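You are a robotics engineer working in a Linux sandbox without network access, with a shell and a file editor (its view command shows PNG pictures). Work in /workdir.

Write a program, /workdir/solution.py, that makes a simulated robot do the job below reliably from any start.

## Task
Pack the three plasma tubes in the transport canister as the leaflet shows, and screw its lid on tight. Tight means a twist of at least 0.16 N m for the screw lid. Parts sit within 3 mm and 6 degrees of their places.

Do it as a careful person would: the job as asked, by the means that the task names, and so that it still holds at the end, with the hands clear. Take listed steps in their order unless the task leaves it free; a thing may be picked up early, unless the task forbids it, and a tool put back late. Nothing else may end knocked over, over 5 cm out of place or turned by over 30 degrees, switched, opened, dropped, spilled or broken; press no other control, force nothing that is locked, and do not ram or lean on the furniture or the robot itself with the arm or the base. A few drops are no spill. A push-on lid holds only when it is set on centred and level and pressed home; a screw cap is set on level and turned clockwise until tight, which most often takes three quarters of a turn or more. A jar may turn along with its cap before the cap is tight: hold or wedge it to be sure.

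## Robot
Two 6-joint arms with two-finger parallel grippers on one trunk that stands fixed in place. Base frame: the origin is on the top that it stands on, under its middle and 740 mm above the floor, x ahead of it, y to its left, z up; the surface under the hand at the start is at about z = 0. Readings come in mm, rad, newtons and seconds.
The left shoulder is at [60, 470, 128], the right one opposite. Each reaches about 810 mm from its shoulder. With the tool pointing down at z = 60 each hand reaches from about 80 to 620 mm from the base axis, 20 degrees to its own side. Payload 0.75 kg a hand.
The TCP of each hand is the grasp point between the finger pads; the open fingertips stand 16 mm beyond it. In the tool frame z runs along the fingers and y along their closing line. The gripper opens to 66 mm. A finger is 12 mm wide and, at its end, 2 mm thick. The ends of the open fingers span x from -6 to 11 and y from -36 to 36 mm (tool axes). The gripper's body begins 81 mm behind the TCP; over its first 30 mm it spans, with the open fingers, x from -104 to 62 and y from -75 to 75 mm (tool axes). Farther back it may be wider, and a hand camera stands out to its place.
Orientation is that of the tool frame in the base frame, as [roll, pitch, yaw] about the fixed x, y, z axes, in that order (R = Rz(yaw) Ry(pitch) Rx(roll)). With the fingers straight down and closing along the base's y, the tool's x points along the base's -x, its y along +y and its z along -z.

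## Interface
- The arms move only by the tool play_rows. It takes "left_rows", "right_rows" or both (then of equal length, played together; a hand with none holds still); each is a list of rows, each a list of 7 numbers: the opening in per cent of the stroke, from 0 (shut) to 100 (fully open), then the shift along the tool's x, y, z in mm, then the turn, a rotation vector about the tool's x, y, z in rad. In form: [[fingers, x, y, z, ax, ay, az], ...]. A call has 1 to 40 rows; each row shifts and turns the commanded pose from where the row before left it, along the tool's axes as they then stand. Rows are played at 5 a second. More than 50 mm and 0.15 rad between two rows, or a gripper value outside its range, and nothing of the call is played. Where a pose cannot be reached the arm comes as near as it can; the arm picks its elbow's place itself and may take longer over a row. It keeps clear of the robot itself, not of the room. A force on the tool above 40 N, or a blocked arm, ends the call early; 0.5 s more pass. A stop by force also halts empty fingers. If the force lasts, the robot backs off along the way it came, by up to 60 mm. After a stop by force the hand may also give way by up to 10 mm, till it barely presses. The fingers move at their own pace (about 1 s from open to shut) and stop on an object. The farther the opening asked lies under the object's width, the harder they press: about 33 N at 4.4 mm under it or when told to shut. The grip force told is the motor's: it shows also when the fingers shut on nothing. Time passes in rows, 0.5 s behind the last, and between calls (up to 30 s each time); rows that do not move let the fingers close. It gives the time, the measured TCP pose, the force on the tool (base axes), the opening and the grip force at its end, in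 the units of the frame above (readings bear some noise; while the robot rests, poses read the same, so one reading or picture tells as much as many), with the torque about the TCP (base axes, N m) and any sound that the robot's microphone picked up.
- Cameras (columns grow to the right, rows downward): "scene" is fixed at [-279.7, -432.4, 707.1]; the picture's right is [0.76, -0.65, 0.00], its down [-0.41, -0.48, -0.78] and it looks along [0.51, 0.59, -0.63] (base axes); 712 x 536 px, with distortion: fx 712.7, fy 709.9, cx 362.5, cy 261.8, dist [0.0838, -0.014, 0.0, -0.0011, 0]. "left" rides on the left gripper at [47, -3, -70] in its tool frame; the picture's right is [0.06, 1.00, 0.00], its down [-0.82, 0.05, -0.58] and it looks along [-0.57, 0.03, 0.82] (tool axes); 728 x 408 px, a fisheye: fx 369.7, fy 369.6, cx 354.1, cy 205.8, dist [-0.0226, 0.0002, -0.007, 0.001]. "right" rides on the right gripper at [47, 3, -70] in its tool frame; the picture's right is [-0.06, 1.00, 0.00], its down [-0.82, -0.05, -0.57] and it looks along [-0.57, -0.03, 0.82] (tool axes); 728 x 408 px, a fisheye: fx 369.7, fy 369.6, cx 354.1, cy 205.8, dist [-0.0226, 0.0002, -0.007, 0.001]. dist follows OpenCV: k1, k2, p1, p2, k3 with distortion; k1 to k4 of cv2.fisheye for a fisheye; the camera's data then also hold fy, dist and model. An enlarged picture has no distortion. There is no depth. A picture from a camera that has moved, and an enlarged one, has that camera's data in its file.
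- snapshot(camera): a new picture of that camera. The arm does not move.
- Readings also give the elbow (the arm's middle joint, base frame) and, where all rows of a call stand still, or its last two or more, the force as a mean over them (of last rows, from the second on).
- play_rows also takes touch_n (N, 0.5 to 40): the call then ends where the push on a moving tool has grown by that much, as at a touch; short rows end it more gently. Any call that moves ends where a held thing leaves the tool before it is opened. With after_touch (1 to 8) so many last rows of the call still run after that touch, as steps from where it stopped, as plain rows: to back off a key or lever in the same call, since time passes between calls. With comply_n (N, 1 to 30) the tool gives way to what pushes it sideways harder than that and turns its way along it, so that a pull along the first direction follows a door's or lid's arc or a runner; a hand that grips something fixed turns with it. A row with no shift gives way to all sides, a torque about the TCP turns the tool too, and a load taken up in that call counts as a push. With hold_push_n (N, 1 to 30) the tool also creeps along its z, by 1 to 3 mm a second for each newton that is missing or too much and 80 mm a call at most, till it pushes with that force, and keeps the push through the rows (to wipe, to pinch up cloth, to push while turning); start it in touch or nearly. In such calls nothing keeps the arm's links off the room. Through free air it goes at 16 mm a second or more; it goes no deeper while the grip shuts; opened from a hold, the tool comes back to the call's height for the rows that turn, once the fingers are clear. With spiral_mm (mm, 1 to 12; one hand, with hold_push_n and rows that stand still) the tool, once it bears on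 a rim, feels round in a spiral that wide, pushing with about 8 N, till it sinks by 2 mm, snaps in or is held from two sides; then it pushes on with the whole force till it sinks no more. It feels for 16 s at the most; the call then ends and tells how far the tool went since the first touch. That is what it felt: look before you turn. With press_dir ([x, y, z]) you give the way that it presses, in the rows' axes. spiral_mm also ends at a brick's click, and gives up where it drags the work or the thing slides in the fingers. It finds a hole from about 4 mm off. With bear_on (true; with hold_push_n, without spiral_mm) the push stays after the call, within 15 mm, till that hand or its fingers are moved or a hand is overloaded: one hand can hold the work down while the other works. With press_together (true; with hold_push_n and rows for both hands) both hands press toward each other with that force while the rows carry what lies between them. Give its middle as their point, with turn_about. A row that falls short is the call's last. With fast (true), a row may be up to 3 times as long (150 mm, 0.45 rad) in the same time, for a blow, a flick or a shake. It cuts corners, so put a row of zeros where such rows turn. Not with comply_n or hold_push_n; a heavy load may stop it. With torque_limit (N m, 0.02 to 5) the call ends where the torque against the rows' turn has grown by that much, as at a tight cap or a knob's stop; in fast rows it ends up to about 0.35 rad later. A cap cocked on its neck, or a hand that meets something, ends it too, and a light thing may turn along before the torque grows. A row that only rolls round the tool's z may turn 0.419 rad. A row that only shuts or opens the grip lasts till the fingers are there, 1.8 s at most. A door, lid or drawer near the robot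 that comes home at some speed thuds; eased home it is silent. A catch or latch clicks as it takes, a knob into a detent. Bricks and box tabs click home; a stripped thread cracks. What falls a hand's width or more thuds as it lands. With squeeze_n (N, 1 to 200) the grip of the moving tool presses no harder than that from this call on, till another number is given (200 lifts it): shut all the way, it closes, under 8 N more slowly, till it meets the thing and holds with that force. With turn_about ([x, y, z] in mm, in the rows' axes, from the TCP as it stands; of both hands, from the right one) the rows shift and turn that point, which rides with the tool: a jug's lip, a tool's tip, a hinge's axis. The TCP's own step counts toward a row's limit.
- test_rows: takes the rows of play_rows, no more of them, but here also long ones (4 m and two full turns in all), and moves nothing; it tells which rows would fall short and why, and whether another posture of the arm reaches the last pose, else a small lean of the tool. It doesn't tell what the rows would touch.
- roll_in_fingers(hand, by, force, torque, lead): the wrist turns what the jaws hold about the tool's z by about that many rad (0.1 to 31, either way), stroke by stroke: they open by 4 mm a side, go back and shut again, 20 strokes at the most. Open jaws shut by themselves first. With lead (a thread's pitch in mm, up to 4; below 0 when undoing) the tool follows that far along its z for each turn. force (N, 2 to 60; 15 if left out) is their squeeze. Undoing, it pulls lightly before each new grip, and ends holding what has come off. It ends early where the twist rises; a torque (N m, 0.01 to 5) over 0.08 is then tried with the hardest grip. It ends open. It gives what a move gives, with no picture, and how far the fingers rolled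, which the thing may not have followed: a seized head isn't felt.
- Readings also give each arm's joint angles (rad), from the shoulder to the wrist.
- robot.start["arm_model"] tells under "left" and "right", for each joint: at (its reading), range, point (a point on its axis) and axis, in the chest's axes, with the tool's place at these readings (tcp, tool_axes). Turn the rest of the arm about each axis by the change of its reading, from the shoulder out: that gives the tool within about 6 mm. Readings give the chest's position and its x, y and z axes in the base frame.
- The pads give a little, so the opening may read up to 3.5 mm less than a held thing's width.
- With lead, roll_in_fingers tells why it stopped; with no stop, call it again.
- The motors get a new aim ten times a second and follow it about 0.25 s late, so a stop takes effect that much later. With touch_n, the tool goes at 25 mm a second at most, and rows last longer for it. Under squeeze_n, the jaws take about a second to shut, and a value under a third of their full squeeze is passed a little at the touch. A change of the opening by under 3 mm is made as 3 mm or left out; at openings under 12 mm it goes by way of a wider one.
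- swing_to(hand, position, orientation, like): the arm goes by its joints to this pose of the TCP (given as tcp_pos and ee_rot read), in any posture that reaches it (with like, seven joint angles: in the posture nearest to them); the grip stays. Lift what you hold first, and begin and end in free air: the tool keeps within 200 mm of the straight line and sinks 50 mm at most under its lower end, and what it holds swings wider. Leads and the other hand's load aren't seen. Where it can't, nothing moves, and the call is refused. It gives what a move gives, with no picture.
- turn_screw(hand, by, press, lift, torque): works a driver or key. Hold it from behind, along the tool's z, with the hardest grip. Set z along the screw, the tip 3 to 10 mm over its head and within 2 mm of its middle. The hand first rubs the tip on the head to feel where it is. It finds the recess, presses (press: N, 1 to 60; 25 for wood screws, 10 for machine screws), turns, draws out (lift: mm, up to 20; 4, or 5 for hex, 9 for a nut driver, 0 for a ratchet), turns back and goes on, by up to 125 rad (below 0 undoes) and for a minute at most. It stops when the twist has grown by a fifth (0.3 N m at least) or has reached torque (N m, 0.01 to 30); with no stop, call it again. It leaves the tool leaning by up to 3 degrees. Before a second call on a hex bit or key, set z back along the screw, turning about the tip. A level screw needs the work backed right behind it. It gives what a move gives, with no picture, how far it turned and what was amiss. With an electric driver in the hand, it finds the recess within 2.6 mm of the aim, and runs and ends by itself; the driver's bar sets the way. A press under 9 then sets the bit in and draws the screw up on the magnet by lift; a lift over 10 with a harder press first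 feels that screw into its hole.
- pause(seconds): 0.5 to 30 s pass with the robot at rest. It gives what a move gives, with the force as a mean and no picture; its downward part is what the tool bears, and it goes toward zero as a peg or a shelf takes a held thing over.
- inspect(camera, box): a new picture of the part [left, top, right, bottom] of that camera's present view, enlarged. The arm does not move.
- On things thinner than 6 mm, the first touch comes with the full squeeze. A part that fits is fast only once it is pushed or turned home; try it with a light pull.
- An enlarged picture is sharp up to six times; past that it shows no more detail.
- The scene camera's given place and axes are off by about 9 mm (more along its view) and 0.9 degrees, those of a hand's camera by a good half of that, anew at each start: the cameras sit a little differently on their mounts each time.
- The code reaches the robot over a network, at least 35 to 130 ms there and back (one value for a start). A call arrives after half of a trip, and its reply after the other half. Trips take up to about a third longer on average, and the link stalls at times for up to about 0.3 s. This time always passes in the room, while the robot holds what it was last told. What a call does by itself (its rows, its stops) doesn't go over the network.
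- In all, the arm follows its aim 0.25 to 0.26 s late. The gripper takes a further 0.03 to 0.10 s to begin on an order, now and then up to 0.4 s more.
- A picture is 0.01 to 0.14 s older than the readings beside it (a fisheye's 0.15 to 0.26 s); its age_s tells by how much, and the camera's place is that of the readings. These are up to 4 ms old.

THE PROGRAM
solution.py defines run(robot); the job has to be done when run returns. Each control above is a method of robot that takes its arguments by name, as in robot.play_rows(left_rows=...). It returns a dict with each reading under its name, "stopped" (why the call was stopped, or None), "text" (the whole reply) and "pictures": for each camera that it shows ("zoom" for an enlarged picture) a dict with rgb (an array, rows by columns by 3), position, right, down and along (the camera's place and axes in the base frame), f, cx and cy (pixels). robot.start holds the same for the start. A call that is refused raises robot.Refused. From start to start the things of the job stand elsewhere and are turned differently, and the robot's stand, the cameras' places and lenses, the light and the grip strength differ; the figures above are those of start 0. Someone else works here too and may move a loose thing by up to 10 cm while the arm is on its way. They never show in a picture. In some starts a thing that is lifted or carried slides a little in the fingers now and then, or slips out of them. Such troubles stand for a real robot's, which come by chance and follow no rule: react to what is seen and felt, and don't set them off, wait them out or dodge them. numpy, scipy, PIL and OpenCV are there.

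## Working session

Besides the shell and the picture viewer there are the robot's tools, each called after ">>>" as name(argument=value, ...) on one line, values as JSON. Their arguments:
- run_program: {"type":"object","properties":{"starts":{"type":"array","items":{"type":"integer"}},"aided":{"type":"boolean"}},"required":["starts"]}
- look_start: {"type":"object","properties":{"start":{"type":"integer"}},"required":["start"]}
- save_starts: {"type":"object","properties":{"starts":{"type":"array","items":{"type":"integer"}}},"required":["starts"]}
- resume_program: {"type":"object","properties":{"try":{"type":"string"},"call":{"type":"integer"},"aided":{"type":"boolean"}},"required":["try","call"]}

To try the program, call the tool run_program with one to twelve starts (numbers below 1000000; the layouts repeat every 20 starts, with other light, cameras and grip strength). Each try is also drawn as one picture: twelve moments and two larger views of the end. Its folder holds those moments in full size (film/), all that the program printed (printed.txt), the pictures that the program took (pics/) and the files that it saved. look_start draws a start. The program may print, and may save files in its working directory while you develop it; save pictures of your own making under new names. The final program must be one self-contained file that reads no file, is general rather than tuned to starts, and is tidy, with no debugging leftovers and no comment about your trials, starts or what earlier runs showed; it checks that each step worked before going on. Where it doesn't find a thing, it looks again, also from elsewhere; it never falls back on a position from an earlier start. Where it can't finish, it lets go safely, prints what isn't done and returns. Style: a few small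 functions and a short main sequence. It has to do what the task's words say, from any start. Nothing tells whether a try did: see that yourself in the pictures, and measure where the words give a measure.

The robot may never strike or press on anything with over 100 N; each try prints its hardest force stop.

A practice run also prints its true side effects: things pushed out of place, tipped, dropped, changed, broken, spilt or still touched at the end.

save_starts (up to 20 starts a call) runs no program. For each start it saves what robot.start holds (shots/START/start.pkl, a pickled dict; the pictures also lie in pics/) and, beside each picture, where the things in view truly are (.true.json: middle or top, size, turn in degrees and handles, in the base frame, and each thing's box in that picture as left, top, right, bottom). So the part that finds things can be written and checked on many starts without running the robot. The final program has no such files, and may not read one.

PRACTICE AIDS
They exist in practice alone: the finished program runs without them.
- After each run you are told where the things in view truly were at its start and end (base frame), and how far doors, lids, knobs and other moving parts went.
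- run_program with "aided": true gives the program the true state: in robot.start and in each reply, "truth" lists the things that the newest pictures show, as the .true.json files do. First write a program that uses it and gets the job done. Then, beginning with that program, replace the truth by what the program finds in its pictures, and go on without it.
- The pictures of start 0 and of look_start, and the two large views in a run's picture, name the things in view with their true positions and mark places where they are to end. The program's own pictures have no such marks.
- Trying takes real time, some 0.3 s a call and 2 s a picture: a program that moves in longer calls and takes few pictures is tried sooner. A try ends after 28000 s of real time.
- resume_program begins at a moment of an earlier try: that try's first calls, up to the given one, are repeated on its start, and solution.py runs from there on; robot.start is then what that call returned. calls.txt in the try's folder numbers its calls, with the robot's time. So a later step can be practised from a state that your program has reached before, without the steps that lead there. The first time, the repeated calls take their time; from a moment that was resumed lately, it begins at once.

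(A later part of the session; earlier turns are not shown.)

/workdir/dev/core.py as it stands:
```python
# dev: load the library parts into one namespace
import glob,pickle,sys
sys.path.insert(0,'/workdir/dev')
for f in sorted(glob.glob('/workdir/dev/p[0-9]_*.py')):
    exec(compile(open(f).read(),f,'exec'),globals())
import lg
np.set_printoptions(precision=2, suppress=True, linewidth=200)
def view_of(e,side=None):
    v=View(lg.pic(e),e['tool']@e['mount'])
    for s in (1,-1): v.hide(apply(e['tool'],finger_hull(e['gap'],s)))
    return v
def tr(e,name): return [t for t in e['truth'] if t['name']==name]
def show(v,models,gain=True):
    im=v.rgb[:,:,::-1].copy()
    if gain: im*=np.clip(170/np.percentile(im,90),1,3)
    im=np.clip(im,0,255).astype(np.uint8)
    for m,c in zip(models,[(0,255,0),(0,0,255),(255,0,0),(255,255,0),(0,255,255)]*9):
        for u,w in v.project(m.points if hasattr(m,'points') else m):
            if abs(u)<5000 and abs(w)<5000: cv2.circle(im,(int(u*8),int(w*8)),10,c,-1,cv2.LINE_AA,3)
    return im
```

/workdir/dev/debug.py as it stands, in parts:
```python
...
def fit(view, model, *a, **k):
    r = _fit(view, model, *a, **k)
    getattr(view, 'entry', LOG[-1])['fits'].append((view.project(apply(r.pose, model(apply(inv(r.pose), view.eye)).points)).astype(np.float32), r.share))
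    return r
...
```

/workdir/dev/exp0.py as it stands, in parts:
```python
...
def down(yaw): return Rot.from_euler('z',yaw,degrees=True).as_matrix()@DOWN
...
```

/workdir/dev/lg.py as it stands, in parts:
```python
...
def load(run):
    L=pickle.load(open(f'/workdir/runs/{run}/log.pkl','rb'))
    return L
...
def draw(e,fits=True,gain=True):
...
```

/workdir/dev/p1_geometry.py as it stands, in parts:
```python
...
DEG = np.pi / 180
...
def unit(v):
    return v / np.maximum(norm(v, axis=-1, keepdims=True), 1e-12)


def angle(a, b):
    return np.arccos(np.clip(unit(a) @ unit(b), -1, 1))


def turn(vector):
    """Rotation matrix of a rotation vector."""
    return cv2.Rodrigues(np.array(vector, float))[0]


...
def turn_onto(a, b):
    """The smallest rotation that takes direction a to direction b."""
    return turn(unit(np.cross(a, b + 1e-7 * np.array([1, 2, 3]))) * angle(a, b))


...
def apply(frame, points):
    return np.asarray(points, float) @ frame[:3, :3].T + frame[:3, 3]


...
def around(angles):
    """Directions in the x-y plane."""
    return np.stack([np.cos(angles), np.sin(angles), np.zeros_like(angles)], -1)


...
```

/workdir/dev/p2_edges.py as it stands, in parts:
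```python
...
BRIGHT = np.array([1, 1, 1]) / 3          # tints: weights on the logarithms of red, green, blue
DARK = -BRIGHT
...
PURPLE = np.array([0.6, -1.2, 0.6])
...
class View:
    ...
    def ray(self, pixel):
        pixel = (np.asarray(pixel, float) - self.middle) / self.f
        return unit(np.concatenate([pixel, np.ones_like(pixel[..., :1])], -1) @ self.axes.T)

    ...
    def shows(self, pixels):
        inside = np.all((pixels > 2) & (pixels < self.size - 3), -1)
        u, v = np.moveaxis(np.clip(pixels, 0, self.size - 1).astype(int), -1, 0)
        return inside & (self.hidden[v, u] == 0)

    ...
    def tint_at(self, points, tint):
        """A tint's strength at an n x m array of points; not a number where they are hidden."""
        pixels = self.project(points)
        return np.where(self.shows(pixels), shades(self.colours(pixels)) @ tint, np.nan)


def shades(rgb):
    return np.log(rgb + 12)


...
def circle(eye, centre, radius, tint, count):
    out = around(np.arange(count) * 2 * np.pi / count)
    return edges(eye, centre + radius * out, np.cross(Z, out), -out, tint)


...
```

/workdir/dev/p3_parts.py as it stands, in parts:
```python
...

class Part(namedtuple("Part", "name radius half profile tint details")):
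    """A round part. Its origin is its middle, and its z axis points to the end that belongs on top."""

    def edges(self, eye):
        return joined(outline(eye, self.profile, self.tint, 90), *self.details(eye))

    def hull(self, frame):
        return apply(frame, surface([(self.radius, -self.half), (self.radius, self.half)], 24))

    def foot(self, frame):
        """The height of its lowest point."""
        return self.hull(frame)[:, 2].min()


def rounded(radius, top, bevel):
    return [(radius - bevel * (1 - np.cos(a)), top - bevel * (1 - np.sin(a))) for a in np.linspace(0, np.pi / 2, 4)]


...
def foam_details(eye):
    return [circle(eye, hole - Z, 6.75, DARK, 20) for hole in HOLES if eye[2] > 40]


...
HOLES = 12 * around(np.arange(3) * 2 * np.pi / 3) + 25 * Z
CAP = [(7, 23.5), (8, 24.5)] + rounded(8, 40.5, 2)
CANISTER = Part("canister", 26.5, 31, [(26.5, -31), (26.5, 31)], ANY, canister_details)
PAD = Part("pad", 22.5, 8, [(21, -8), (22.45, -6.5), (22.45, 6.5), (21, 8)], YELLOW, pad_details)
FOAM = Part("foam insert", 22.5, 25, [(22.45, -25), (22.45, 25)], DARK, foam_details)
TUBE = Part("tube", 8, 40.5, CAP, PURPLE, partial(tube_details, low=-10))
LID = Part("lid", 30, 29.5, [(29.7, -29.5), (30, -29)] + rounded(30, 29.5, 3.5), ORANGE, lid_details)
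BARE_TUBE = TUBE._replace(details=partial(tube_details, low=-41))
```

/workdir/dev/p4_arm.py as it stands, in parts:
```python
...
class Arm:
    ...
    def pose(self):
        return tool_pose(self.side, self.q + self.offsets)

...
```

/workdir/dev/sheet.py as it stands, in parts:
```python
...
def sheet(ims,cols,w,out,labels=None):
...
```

View /workdir/tmp/s.png

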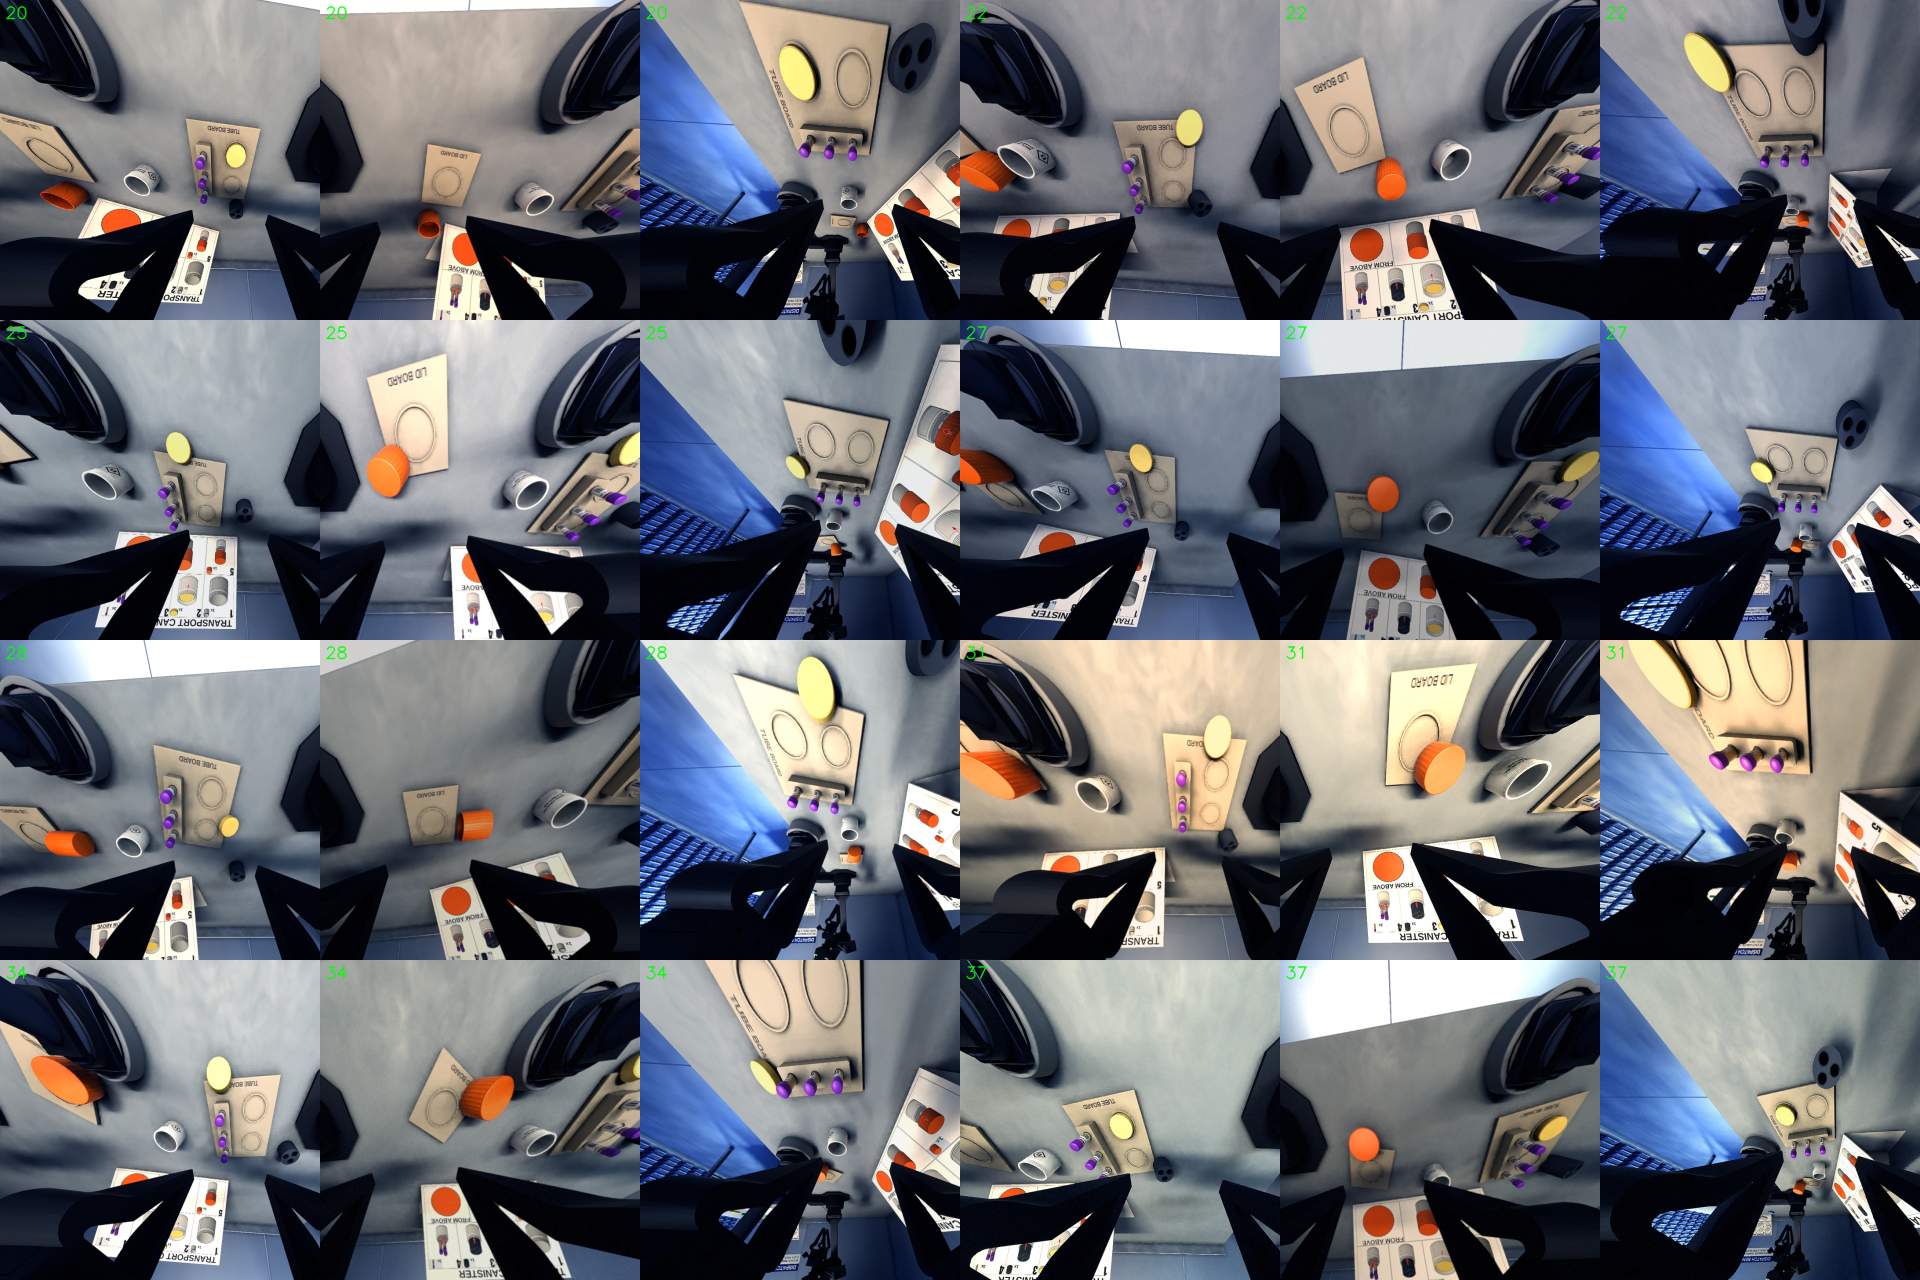

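```bash
cd /workdir; python3 - <<'EOF'
p='dev/p3_parts.py'; s=open(p).read()
s=s.replace('"name radius half profile tint details"','"name radius half profile tint levels details"')
s=s.replace('ANY, canister_details)','ANY, (), canister_details)')
s=s.replace('YELLOW, pad_details)','YELLOW, np.arange(0.2, 0.9, 0.1), pad_details)')
s=s.replace('DARK, foam_details)','DARK, -np.arange(3.2, 4.9, 0.1), foam_details)')
s=s.replace('CAP, PURPLE, partial','CAP, PURPLE, (0.2, 0.35, 0.5), partial')
s=s.replace('ORANGE, lid_details)','ORANGE, (0.3, 0.45, 0.6, 0.8), lid_details)')
s=s.replace("CAP = [(7, 23.5), (8, 24.5)] + rounded(8, 40.5, 2)","CAP = [(7, 23.5), (7.8, 24.5)] + rounded(7.8, 40.5, 2)")
open(p,'w').write(s)
EOF
cat > dev/p3b_find.py <<'EOF'
EOF
rm dev/p3b_find.py; git mv 2>/dev/null; mv dev/p4_arm.py dev/p5_arm.py; cat > dev/p4_find.py <<'EOF'
# ---------------------------------------------------------------- finding parts in a picture

def directions(count):
    """Evenly spread directions, from straight up to straight down."""
    height = np.linspace(1, -1, count)
    return around(np.arange(count) * 2.39996) * np.sqrt(1 - height ** 2)[:, None] + np.outer(height, Z)


AXES = directions(700)


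def blobs(view, part):
    """Outlines of the patches that have a part's tint, for several thresholds."""
    level = shades(view.rgb) @ part.tint
    for threshold in part.levels:
        mask = ((level > threshold) & (view.hidden == 0)).astype(np.uint8)
        mask = cv2.morphologyEx(mask, cv2.MORPH_OPEN, np.ones((3, 3), np.uint8))
        for contour in cv2.findContours(mask, cv2.RETR_LIST, cv2.CHAIN_APPROX_NONE)[0]:
            if cv2.contourArea(contour, oriented=True) < -60:
                yield contour[:, 0].astype(float)


def solids(view, contour, profile):
    """For each of AXES, the place where a solid of revolution best fills an outline, and the misfit."""
    out = around(np.arange(36) * np.pi / 18)[:, :2]
    rim = contour[np.argmax(contour @ out.T, 0)] + 0.5 * out
    free = view.shows(rim + 3 * out)
    rim, out = rim[free], out[free]
    normals = unit(np.cross(view.ray(rim + out @ [[0, 1], [-1, 0]]), view.ray(rim)))
    cosine = normals @ AXES.T
    extent = np.max([r * np.sqrt(1.000001 - cosine ** 2) + z * cosine for r, z in profile], 0)
    places = np.linalg.lstsq(normals, -extent, rcond=None)[0] if free.sum() >= 20 else np.zeros((3, len(AXES)))
    return view.eye + places.T, np.sqrt(np.sum((normals @ places + extent) ** 2, 0) / 36) + 0.1 * np.sum(~free)


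def table_map(view, height, tint, step):
    """A tint as seen from above on a level plane: the plane's points and the tint's strength at them."""
    x, y = np.mgrid[-70:370:step, -480:480:step]
    points = np.stack([x, y, np.full(x.shape, height)], -1)
    return points, view.tint_at(points, tint)


def rim_guesses(view):
    """Where a bright ring of the canister's size lies at its height."""
    points, bright = table_map(view, 62.0, BRIGHT, 1.0)
    score = 0
    for out in around(np.arange(24) * np.pi / 12)[:, :2]:
        inner, ring, outer = (np.roll(bright, -np.rint(r * out).astype(int), (0, 1)) for r in (20.5, 25, 29.5))
        score += np.nan_to_num(np.tanh(4 * (ring - inner)) + np.tanh(4 * (ring - np.maximum(inner, outer))) / 2) / 36
    peaks = (score > 0.4) & (score == cv2.dilate(score, np.ones((31, 31))))
    return [(1 - s, pose(p - 31 * Z)) for s, p in zip(score[peaks], points[peaks])]


def blob_guesses(view, part):
    """For each patch of the part's tint, the poses that explain it best, with unlike axes."""
    guesses = []
    for contour in blobs(view, part):
        places, misfit = solids(view, contour, part.profile)
        feet = places[:, 2] - part.half * np.abs(AXES[:, 2]) - part.radius * norm(AXES[:, :2], axis=1)
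        misfit += np.abs(feet - np.clip(feet, 0, 10)) / 40
        for _ in range(4):
            best = np.argmin(misfit)
            guesses.append((misfit[best], pose(places[best], turn_onto(Z, AXES[best]))))
            misfit[np.abs(AXES @ AXES[best]) > 0.97] = np.inf
    return guesses


def guesses_of(view, part):
    """Likely poses of a part on the table, the best first."""
    guesses = rim_guesses(view) if part is CANISTER else blob_guesses(view, part)
    return [(m,frame) for m, frame in sorted(guesses, key=lambda guess: guess[0])
            if m < 2.5 and -50 < frame[0, 3] < 350 and abs(frame[1, 3]) < 470]


EOF
cat > tmp/det.py <<'EOF'
exec(open('/workdir/dev/core.py').read())
import time
NAMES={'transport canister':CANISTER,'absorbent pad':PAD,'foam insert':FOAM,'plasma tube':TUBE,'screw lid':LID}
def runs():
    for s in range(20,40): yield s,lg.load(('022' if s<30 else '023')+f'_start{s}')
def alltruth(L,name):
    for e in L:
        T=tr(e,name) if e['truth'] else []
        if T and (name!='plasma tube' or len(T)==3): return T
if __name__=='__main__':
  for s,L in runs():
    W=[e for e in L if e.get('tag')=='wide']; line=f'{s}: '
    for e,names in ((W[0],['transport canister','absorbent pad','foam insert','plasma tube']),(W[1],['transport canister','screw lid'])):
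        v=view_of(e)
        for n in names:
            t0=time.time(); G=guesses_of(v,NAMES[n]); U=[]
            for m,g in G:
                if all(angle(g[:3,3]-v.eye,u[:3,3]-v.eye)>(0.03 if n=='plasma tube' else 0.06) for _,u in U): U.append((m,g))
            T=alltruth(L,n); out=[]
            for m,g in U:
                a=min(angle(g[:3,3]-v.eye,np.array(t['centre'])-v.eye) for t in T)
                out.append(f"{m:.1f}"+('*' if a<0.11 else ''))
            line+=f"{n.split()[-1][:4]} {' '.join(out[:5])} | "
    print(line)
EOF
time python3 tmp/det.py
```

```text
20: cani 0.1* 0.6 | pad 0.2* | inse 1.3* | tube 0.4 0.4* 0.4* 0.6 0.7 | cani 0.1* 0.6 | lid 0.4* | 
21: cani 0.1* 0.6 | pad 0.2* | inse 0.9* | tube 0.3* 0.3* 0.4* 0.5* 0.5* | cani 0.3* 0.6 0.6 | lid 0.5* | 
22: cani 0.5* 0.6 | pad 0.2* | inse 2.0 | tube 0.3* 0.4* 0.4* 0.5* 0.8* | cani 0.1* | lid 0.5* 1.0 | 
23: cani 0.1* 0.5 0.6 | pad 0.2* | inse 1.6* | tube 0.3* 0.3* 0.3* 0.4* 0.5* | cani 0.1* 0.6 0.6 | lid 0.5* | 
24: cani 0.2* 0.6 0.6 | pad 0.2* | inse 1.3 | tube 0.2* 0.3* 0.4* 0.4* 0.4* | cani 0.1* 0.6 | lid 0.6* | 
25: cani 0.1* 0.6 0.6 | pad 0.2* | inse 1.9 | tube 0.4* 0.4* 1.1* 1.1* 1.4* | cani 0.1* | lid 0.2* | 
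26: cani 0.1* | pad 0.2* | inse 2.1* | tube 0.4* 0.4* 0.4* 0.5* 0.6* | cani 0.3* 0.6 | lid 0.3* | 
27: cani 0.1* 0.6 | pad 0.2* | inse 1.9* | tube 0.3* 0.3* 0.4* 0.6* 0.7* | cani 0.2* 0.6 | lid 0.2* | 
28: cani 0.1* 0.5 0.5 | pad 0.3* 2.0 | inse 1.2* 1.7 | tube 0.3* 0.3* 0.3* 0.4* 0.6* | cani 0.1 | lid 0.5* 2.3 | 
29: cani 0.1* 0.5 0.6 | pad 0.3* | inse 1.9* 2.3 | tube 0.2* 0.3* 0.3* 0.4* 0.5* | cani 0.2* | lid 0.2 | 
30: cani 0.3* 0.5 0.5 | pad 0.2 | inse 1.1* 2.2 2.4 | tube 0.3* 0.3* 0.4 0.5* 0.5 | cani 0.1* 0.6 | lid 0.5* | 
31: cani 0.1* | pad 0.2* | inse 2.1 2.2* | tube 0.2* 0.3* 0.3* 0.3* 0.4* | cani 0.1* 0.6 | lid 0.6* 2.1 | 
32: cani 0.2* 0.6 | pad 0.2* | inse 2.3 2.4 | tube 0.4* 0.4* 0.5* 0.8* 0.8* | cani 0.5* 0.6 0.6 | lid 0.6* 2.5 | 
33: cani 0.1* | pad 0.5 | inse 1.6 1.7 1.9 | tube 0.2* 0.2 0.4* 0.5* 0.7 | cani 0.4* | lid 0.2* | 
34: cani 0.2* 0.6 0.6 | pad 0.2* | inse 1.3* 2.2 | tube 0.2* 0.2* 0.3* 0.3* 0.4 | cani 0.1* 0.5 0.6 0.6 | lid 0.4* | 
35: cani 0.2* 0.6 | pad 0.2* | inse 1.1* | tube 0.4 0.4* 0.5* 0.7 0.7* | cani 0.2* 0.6 | lid 0.4* 2.2 | 
36: cani 0.3* 0.6 0.6 | pad 0.2* | inse 1.0* 2.2 2.5 | tube 0.4* 0.5* 0.5* 0.7* 1.0 | cani 0.0* 0.6 | lid 0.4* | 
37: cani 0.1* 0.6 0.6 | pad 0.2* | inse 1.5* | tube 0.3* 0.3* 1.0 1.0 1.2 | cani 0.5 0.6 | lid 0.1* | 
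38: cani 0.1* 0.5 | pad 0.3* | inse 1.8 2.1 | tube 0.2* 0.2* 0.3* 0.3* 0.3* | cani 0.1* | lid 0.6* | 
39: cani 0.1* 0.6 | pad 0.3* | inse 0.9* 2.0 2.2 | tube 0.3* 0.3* 0.4* 0.4* 0.5* | cani 0.1* | lid 0.6* | 
real	0m21.168s
user	0m27.524s
sys	0m0.629s
```

```bash
cd /workdir; cat > tmp/w.py <<'EOF'
exec(open('/workdir/tmp/det.py').read().split("if __name__")[0])
ims=[];tags=[]
for s,L in runs():
    e=[e for e in L if e.get('tag')=='foam insert'][0]
    ims.append(lg.draw(e,False,True)); tags.append(str(s))
lg.sheet(ims,7,220,'/workdir/tmp/s.png',tags)
EOF
python3 tmp/w.py
```

```text
(no output)
```

View /workdir/tmp/s.png

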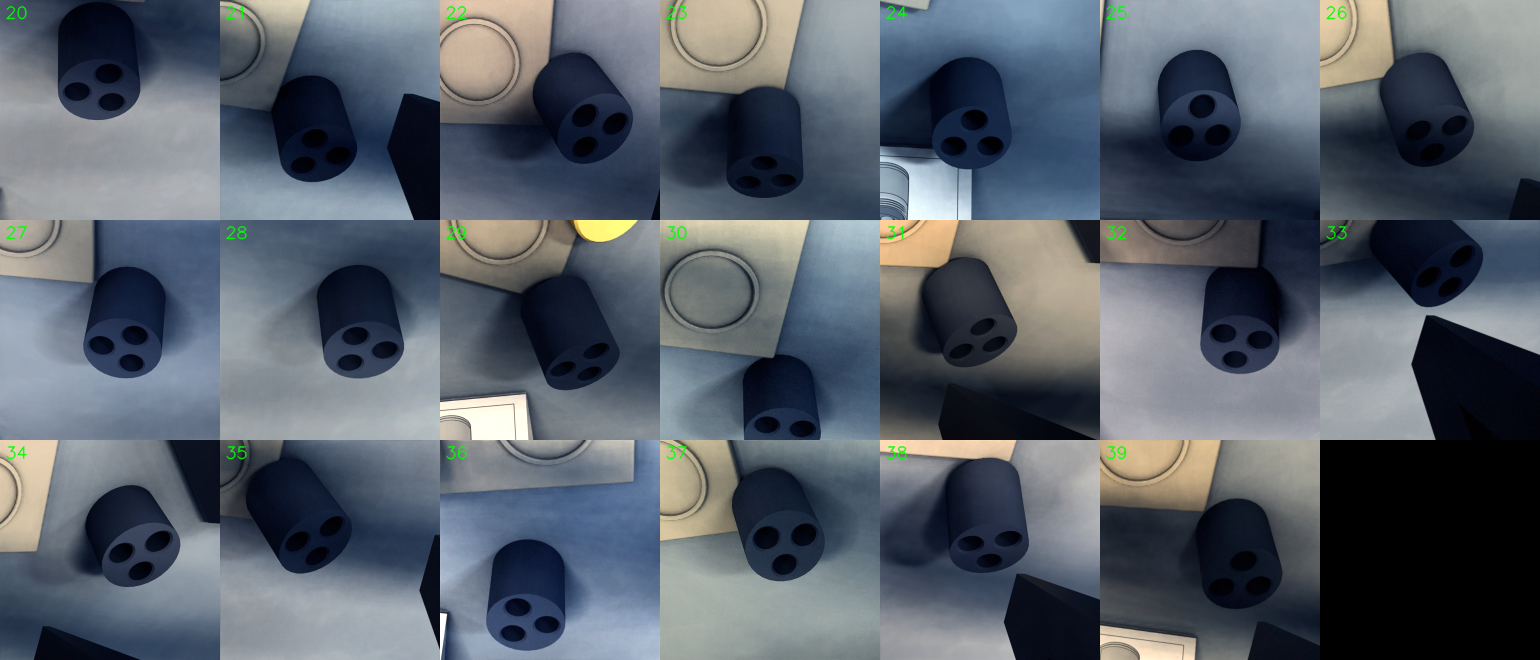

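```bash
cd /workdir; python3 - <<'EOF'
p='dev/p3_parts.py'; s=open(p).read()
s=s.replace('''    return [circle(eye, hole - Z, 6.75, DARK, 20) for hole in HOLES if eye[2] > 40]''','''    return [circle(eye, (hole - 0.5 * Z) * [1, 1, np.sign(eye[2])], 6.75, DARK, 16) for hole in HOLES
            if abs(eye[2]) - 25 > 0.2 * norm(eye)]''')
open(p,'w').write(s)
p='dev/p4_find.py'; s=open(p).read()
s+='''def spun(view, foam):
    """The foam's pose, turned about its axis till its holes lie on the dark spots."""
    face = [1, 1, np.sign(apply(inv(foam), view.eye)[2])]
    spots = (HOLES[:, None] + 4 * around(np.arange(8) * np.pi / 4)) * face
    frames = [foam @ pose(axes=turn(Z * a * DEG)) for a in range(0, 120, 4)]
    return max(frames, key=lambda frame: np.nansum(view.tint_at(apply(frame, spots), DARK) + 5))


def openness(view, lid):
    """How much darker than its rim the lid's end toward the camera is."""
    end = np.sign(apply(inv(lid), view.eye)[2]) * LID.half * Z
    rings = np.array([r * around(np.arange(40) * np.pi / 20) + end for r in (25, 28.6)])
    inside, rim = view.tint_at(apply(lid, rings), DARK)
    return np.nanmedian(inside - rim)


def refine(view, part, guess, shift, tilt):
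    """Fit a part's outline and then its details."""
    if part is FOAM:
        bare = partial(outline, profile=part.profile, tint=part.tint, count=90)
        guess, shift, tilt = spun(view, fit(view, bare, guess, shift, tilt).pose), 2, 3
    return fit(view, part.edges, guess, shift, tilt)


'''
open(p,'w').write(s)
EOF
cat > tmp/det2.py <<'EOF'
exec(open('/workdir/tmp/det.py').read().split("if __name__")[0])
name=sys.argv[1]; part=NAMES[name]; ims=[];tags=[]
for s,L in runs():
  for e in [e for e in L if e.get('tag')==name]:
    v=view_of(e); t0=time.time(); G=guesses_of(v,part)[:8]
    F=sorted([(refine(v,part,g,3,6),k) for k,(m,g) in enumerate(G)],key=lambda f:-f[0].share)
    if not F: print(s,'none'); continue
    f,k=F[0]; t=e['true']
    alt=[x.share for x,_ in F if abs(x.pose[:3,2]@f.pose[:3,2])<0.98]
    print(s,'k',k,'m %.1f'%G[k][0],'share %.2f vis %.2f'%(f.share,f.visible),'alt %.2f'%max(alt+[0]),'tilt %.0f'%(angle(f.pose[:3,2],Z)/DEG),t['tilt'],np.round(f.pose[:3,3]-t['centre']),'open %.2f'%openness(v,f.pose) if part is LID else '','%.1fs'%(time.time()-t0))
    ims.append(show(v,[apply(f.pose,part.edges(apply(inv(f.pose),v.eye)).points)])); tags.append(str(s))
lg.sheet(ims[:21],7,260,'/workdir/tmp/s.png',tags)
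EOF
python3 tmp/det2.py 'absorbent pad'; python3 tmp/det2.py 'screw lid';  python3 tmp/det2.py 'foam insert'
```

```text
20 k 4 m 0.2 share 0.96 vis 1.00 alt 0.81 tilt 3 0 [-29.  -9.  -3.]  0.5s
21 k 0 m 0.1 share 0.89 vis 1.00 alt 0.81 tilt 179 0 [ 6. -4.  2.]  0.2s
22 none
23 none
24 none
25 none
26 none
27 k 0 m 1.4 share 0.94 vis 0.71 alt 0.82 tilt 178 0 [-5.  4. -3.]  0.2s
28 k 2 m 0.3 share 0.95 vis 1.00 alt 0.61 tilt 27 27 [-5.  5. -3.]  0.2s
29 k 7 m 0.7 share 0.95 vis 1.00 alt 0.68 tilt 24 25 [-2. 10.  1.]  0.3s
30 k 0 m 0.1 share 0.94 vis 1.00 alt 0.75 tilt 174 0 [42. 18.  6.]  0.2s
31 none
32 k 2 m 2.0 share 0.95 vis 0.52 alt 0.69 tilt 170 0 [ -3.   7. -10.]  0.2s
33 k 1 m 1.5 share 0.97 vis 0.80 alt 0.53 tilt 30 28 [-46. -16. -13.]  0.2s
34 none
35 none
36 k 1 m 0.2 share 0.97 vis 1.00 alt 0.76 tilt 4 0 [ 20. -10.   7.]  0.2s
37 k 1 m 0.1 share 0.91 vis 1.00 alt 0.75 tilt 177 0 [-14.  -4.  -0.]  0.4s
38 k 1 m 0.4 share 0.98 vis 1.00 alt 0.64 tilt 150 30 [-22.   0.  -4.]  0.2s
39 none
20 k 3 m 1.1 share 0.93 vis 1.00 alt 0.54 tilt 1 180 [-10.   0.  -2.] open 0.59 0.1s
21 k 1 m 0.2 share 0.67 vis 1.00 alt 0.59 tilt 175 4 [ 8. 14.  1.] open -0.06 0.1s
22 k 3 m 0.8 share 0.92 vis 1.00 alt 0.50 tilt 13 10 [-10. -14.  -6.] open 0.15 0.2s
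23 k 2 m 0.5 share 0.95 vis 1.00 alt 0.24 tilt 23 21 [ -7. -11.  -6.] open 0.24 0.2s
24 k 1 m 1.4 share 0.91 vis 0.76 alt 0.55 tilt 6 8 [  6. -10.  -4.] open -0.13 0.2s
25 k 7 m 2.1 share 0.91 vis 0.78 alt 0.00 tilt 19 17 [-12.   4.  -4.] open 0.05 0.2s
26 k 0 m 0.2 share 0.60 vis 1.00 alt 0.43 tilt 161 16 [ 8. 13. -0.] open -0.08 0.2s
27 k 1 m 0.2 share 0.89 vis 1.00 alt 0.83 tilt 12 12 [ 7. 13. -2.] open -0.22 0.2s
28 k 5 m 1.5 share 0.80 vis 1.00 alt 0.00 tilt 89 90 [-29.  13.   1.] open 0.26 0.2s
29 k 2 m 1.6 share 0.98 vis 0.61 alt 0.68 tilt 5 12 [-39.   3.  -5.] open -0.47 0.2s
30 k 3 m 0.7 share 0.95 vis 1.00 alt 0.00 tilt 16 13 [-20.  -7.  -5.] open 0.37 0.2s
31 k 2 m 2.2 share 0.62 vis 0.61 alt 0.60 tilt 54 4 [-17.   1.   2.] open -0.01 0.2s
32 k 7 m 1.4 share 0.78 vis 1.00 alt 0.58 tilt 7 4 [-5. 11.  7.] open 0.03 0.2s
33 k 5 m 1.4 share 0.71 vis 1.00 alt 0.63 tilt 35 19 [ 9. 27.  1.] open -0.25 0.2s
34 k 3 m 0.6 share 0.92 vis 1.00 alt 0.43 tilt 16 16 [12.  0. -2.] open 0.06 0.2s
35 k 0 m 0.5 share 0.84 vis 1.00 alt 0.41 tilt 91 90 [-15.   6.  -3.] open -0.01 0.3s
36 k 0 m 0.3 share 0.64 vis 1.00 alt 0.56 tilt 179 0 [-5. -0. -5.] open -0.11 0.3s
37 k 3 m 0.2 share 0.92 vis 1.00 alt 0.00 tilt 21 16 [21.  2. -1.] open -0.28 0.2s
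38 k 1 m 0.5 share 0.90 vis 1.00 alt 0.00 tilt 7 6 [-5. -7. -4.] open 0.09 0.2s
39 none
20 k 3 m 2.5 share 0.27 vis 1.00 alt 0.00 tilt 144 0 [-51. -12.   8.]  0.3s
21 k 7 m 1.2 share 0.90 vis 1.00 alt 0.54 tilt 178 0 [ 5. -7.  7.]  0.4s
22 none
23 k 0 m 1.8 share 0.28 vis 1.00 alt 0.27 tilt 105 16 [14. -7. 13.]  0.5s
24 k 1 m 1.4 share 0.92 vis 1.00 alt 0.43 tilt 178 0 [ -5. -12.   5.]  1.0s
25 none
26 k 0 m 2.4 share 0.20 vis 1.00 alt 0.00 tilt 42 14 [ 7. -1.  2.]  0.1s
27 k 4 m 2.2 share 0.94 vis 1.00 alt 0.37 tilt 0 0 [-7.  7. -2.]  0.5s
28 k 4 m 2.0 share 0.31 vis 1.00 alt 0.30 tilt 131 0 [-29.   8.  16.]  0.5s
29 none
30 k 3 m 2.2 share 0.41 vis 1.00 alt 0.37 tilt 41 0 [ -9. -32. -27.]  0.4s
31 k 3 m 2.4 share 0.36 vis 1.00 alt 0.32 tilt 169 14 [-32. -25.  24.]  0.4s
32 none
33 k 2 m 2.4 share 0.34 vis 0.80 alt 0.32 tilt 114 16 [-62. -23.   6.]  0.2s
34 k 5 m 2.2 share 0.38 vis 1.00 alt 0.35 tilt 45 0 [-19.   7.   2.]  0.7s
35 k 3 m 1.1 share 0.89 vis 1.00 alt 0.43 tilt 23 21 [-22. -20.  -6.]  0.5s
36 k 2 m 1.8 share 0.94 vis 1.00 alt 0.43 tilt 5 0 [ 17. -13.  20.]  0.7s
37 k 2 m 1.8 share 0.36 vis 1.00 alt 0.30 tilt 14 16 [-24.   5.   7.]  0.4s
38 none
39 k 7 m 1.9 share 0.97 vis 1.00 alt 0.47 tilt 3 0 [-5. 19.  3.]  0.4s
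```

```bash
cd /workdir; cat > tmp/w.py <<'EOF'
exec(open('/workdir/tmp/det.py').read().split("if __name__")[0])
ims=[];tags=[]
for s,L in runs():
    e=[e for e in L if e.get('tag')=='absorbent pad'][0]
    if s in (22,23,24,25,31,34,35): ims.append(show(view_of(e),[np.array([e['true']['centre']])],False)); tags.append(str(s)); print(s,e['pic']['f'],e['pic']['cx'],e['pic']['cy'])
for s,L in runs():
    e=[e for e in L if e.get('tag')=='screw lid'][0]
    if s in (20,21,26,28,31,33,35): ims.append(lg.draw(e,False,False)); tags.append(str(s))
lg.sheet(ims,7,240,'/workdir/tmp/s.png',tags)
EOF
python3 tmp/w.py
```

```text
22 1489.4 318.6 1266.5
23 1379.7 84.4 1219.8
24 1420.7 -21.1 1252.8
25 1280.0 897.7 1191.7
31 1418.2 34.8 1246.1
34 1421.9 632.6 1243.1
35 1310.9 890.1 1207.5
```

View /workdir/tmp/s.png

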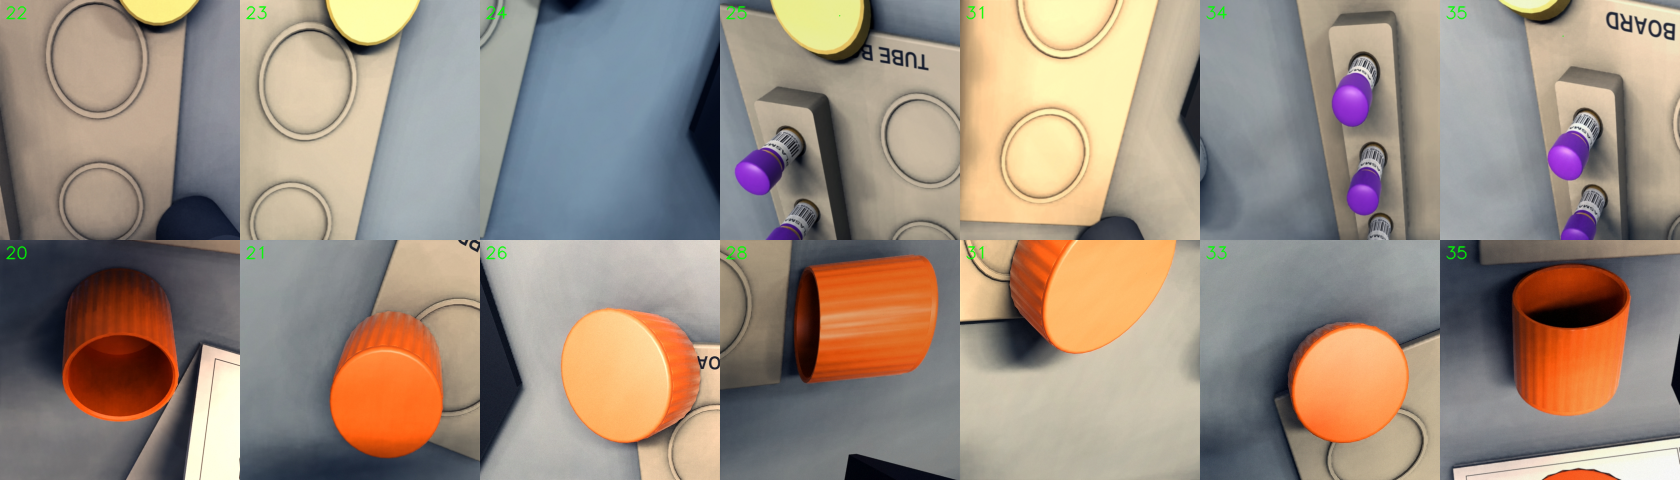

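```bash
cd /workdir && ls dev tmp runs | head -120 && wc -l dev/*.py
```

```text
dev:
build.sh
core.py
debug.py
exp0.py
fitkin.py
kin0.py
layouts.py
lg.py
old
p1_geometry.py
p2_edges.py
p3_parts.py
p4_find.py
p5_arm.py
sheet.py
t_base.py
t_close.py
t_phys.py
t_servo.py
truecam.py
vis0.py

runs:
002_start18
003_start14
004_start14
005_start18
007_start0
007_start10
007_start16
008_start14
008_start19
009_start0
009_start16
010_start0
010_start3
010_start8
011_start16
012_start16
013_start16
014_start16
015_start1
015_start10
015_start16
016_start16
017_start16
018_start16
019_start16
020_start16
021_start16
022_start20
022_start21
022_start22
022_start23
022_start24
022_start25
022_start26
022_start27
022_start28
022_start29
023_start30
023_start31
023_start32
023_start33
023_start34
023_start35
023_start36
023_start37
023_start38
023_start39

tmp:
D.pkl
c0.png
c10.png
c16.png
cam0.pkl
cam10.pkl
cam16.pkl
can1.py
can2.py
can3.py
det.py
det2.py
dims.py
dims2.py
dims3.py
dims4.py
fing.py
fing2.py
h.py
kp.py
kp2.py
m.py
main.py
pole.py
s.png
s2.png
sc0.png
sc12.png
sc16.png
sc4.png
sc8.png
w.py
   20 dev/core.py
   54 dev/debug.py
   29 dev/exp0.py
   21 dev/fitkin.py
   22 dev/kin0.py
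   11 dev/layouts.py
   28 dev/lg.py
  117 dev/p1_geometry.py
  161 dev/p2_edges.py
   53 dev/p3_parts.py
   98 dev/p4_find.py
  152 dev/p5_arm.py
   18 dev/sheet.py
   73 dev/t_base.py
   21 dev/t_close.py
  113 dev/t_phys.py
   19 dev/t_servo.py
   60 dev/truecam.py
   39 dev/vis0.py
 1109 total
```

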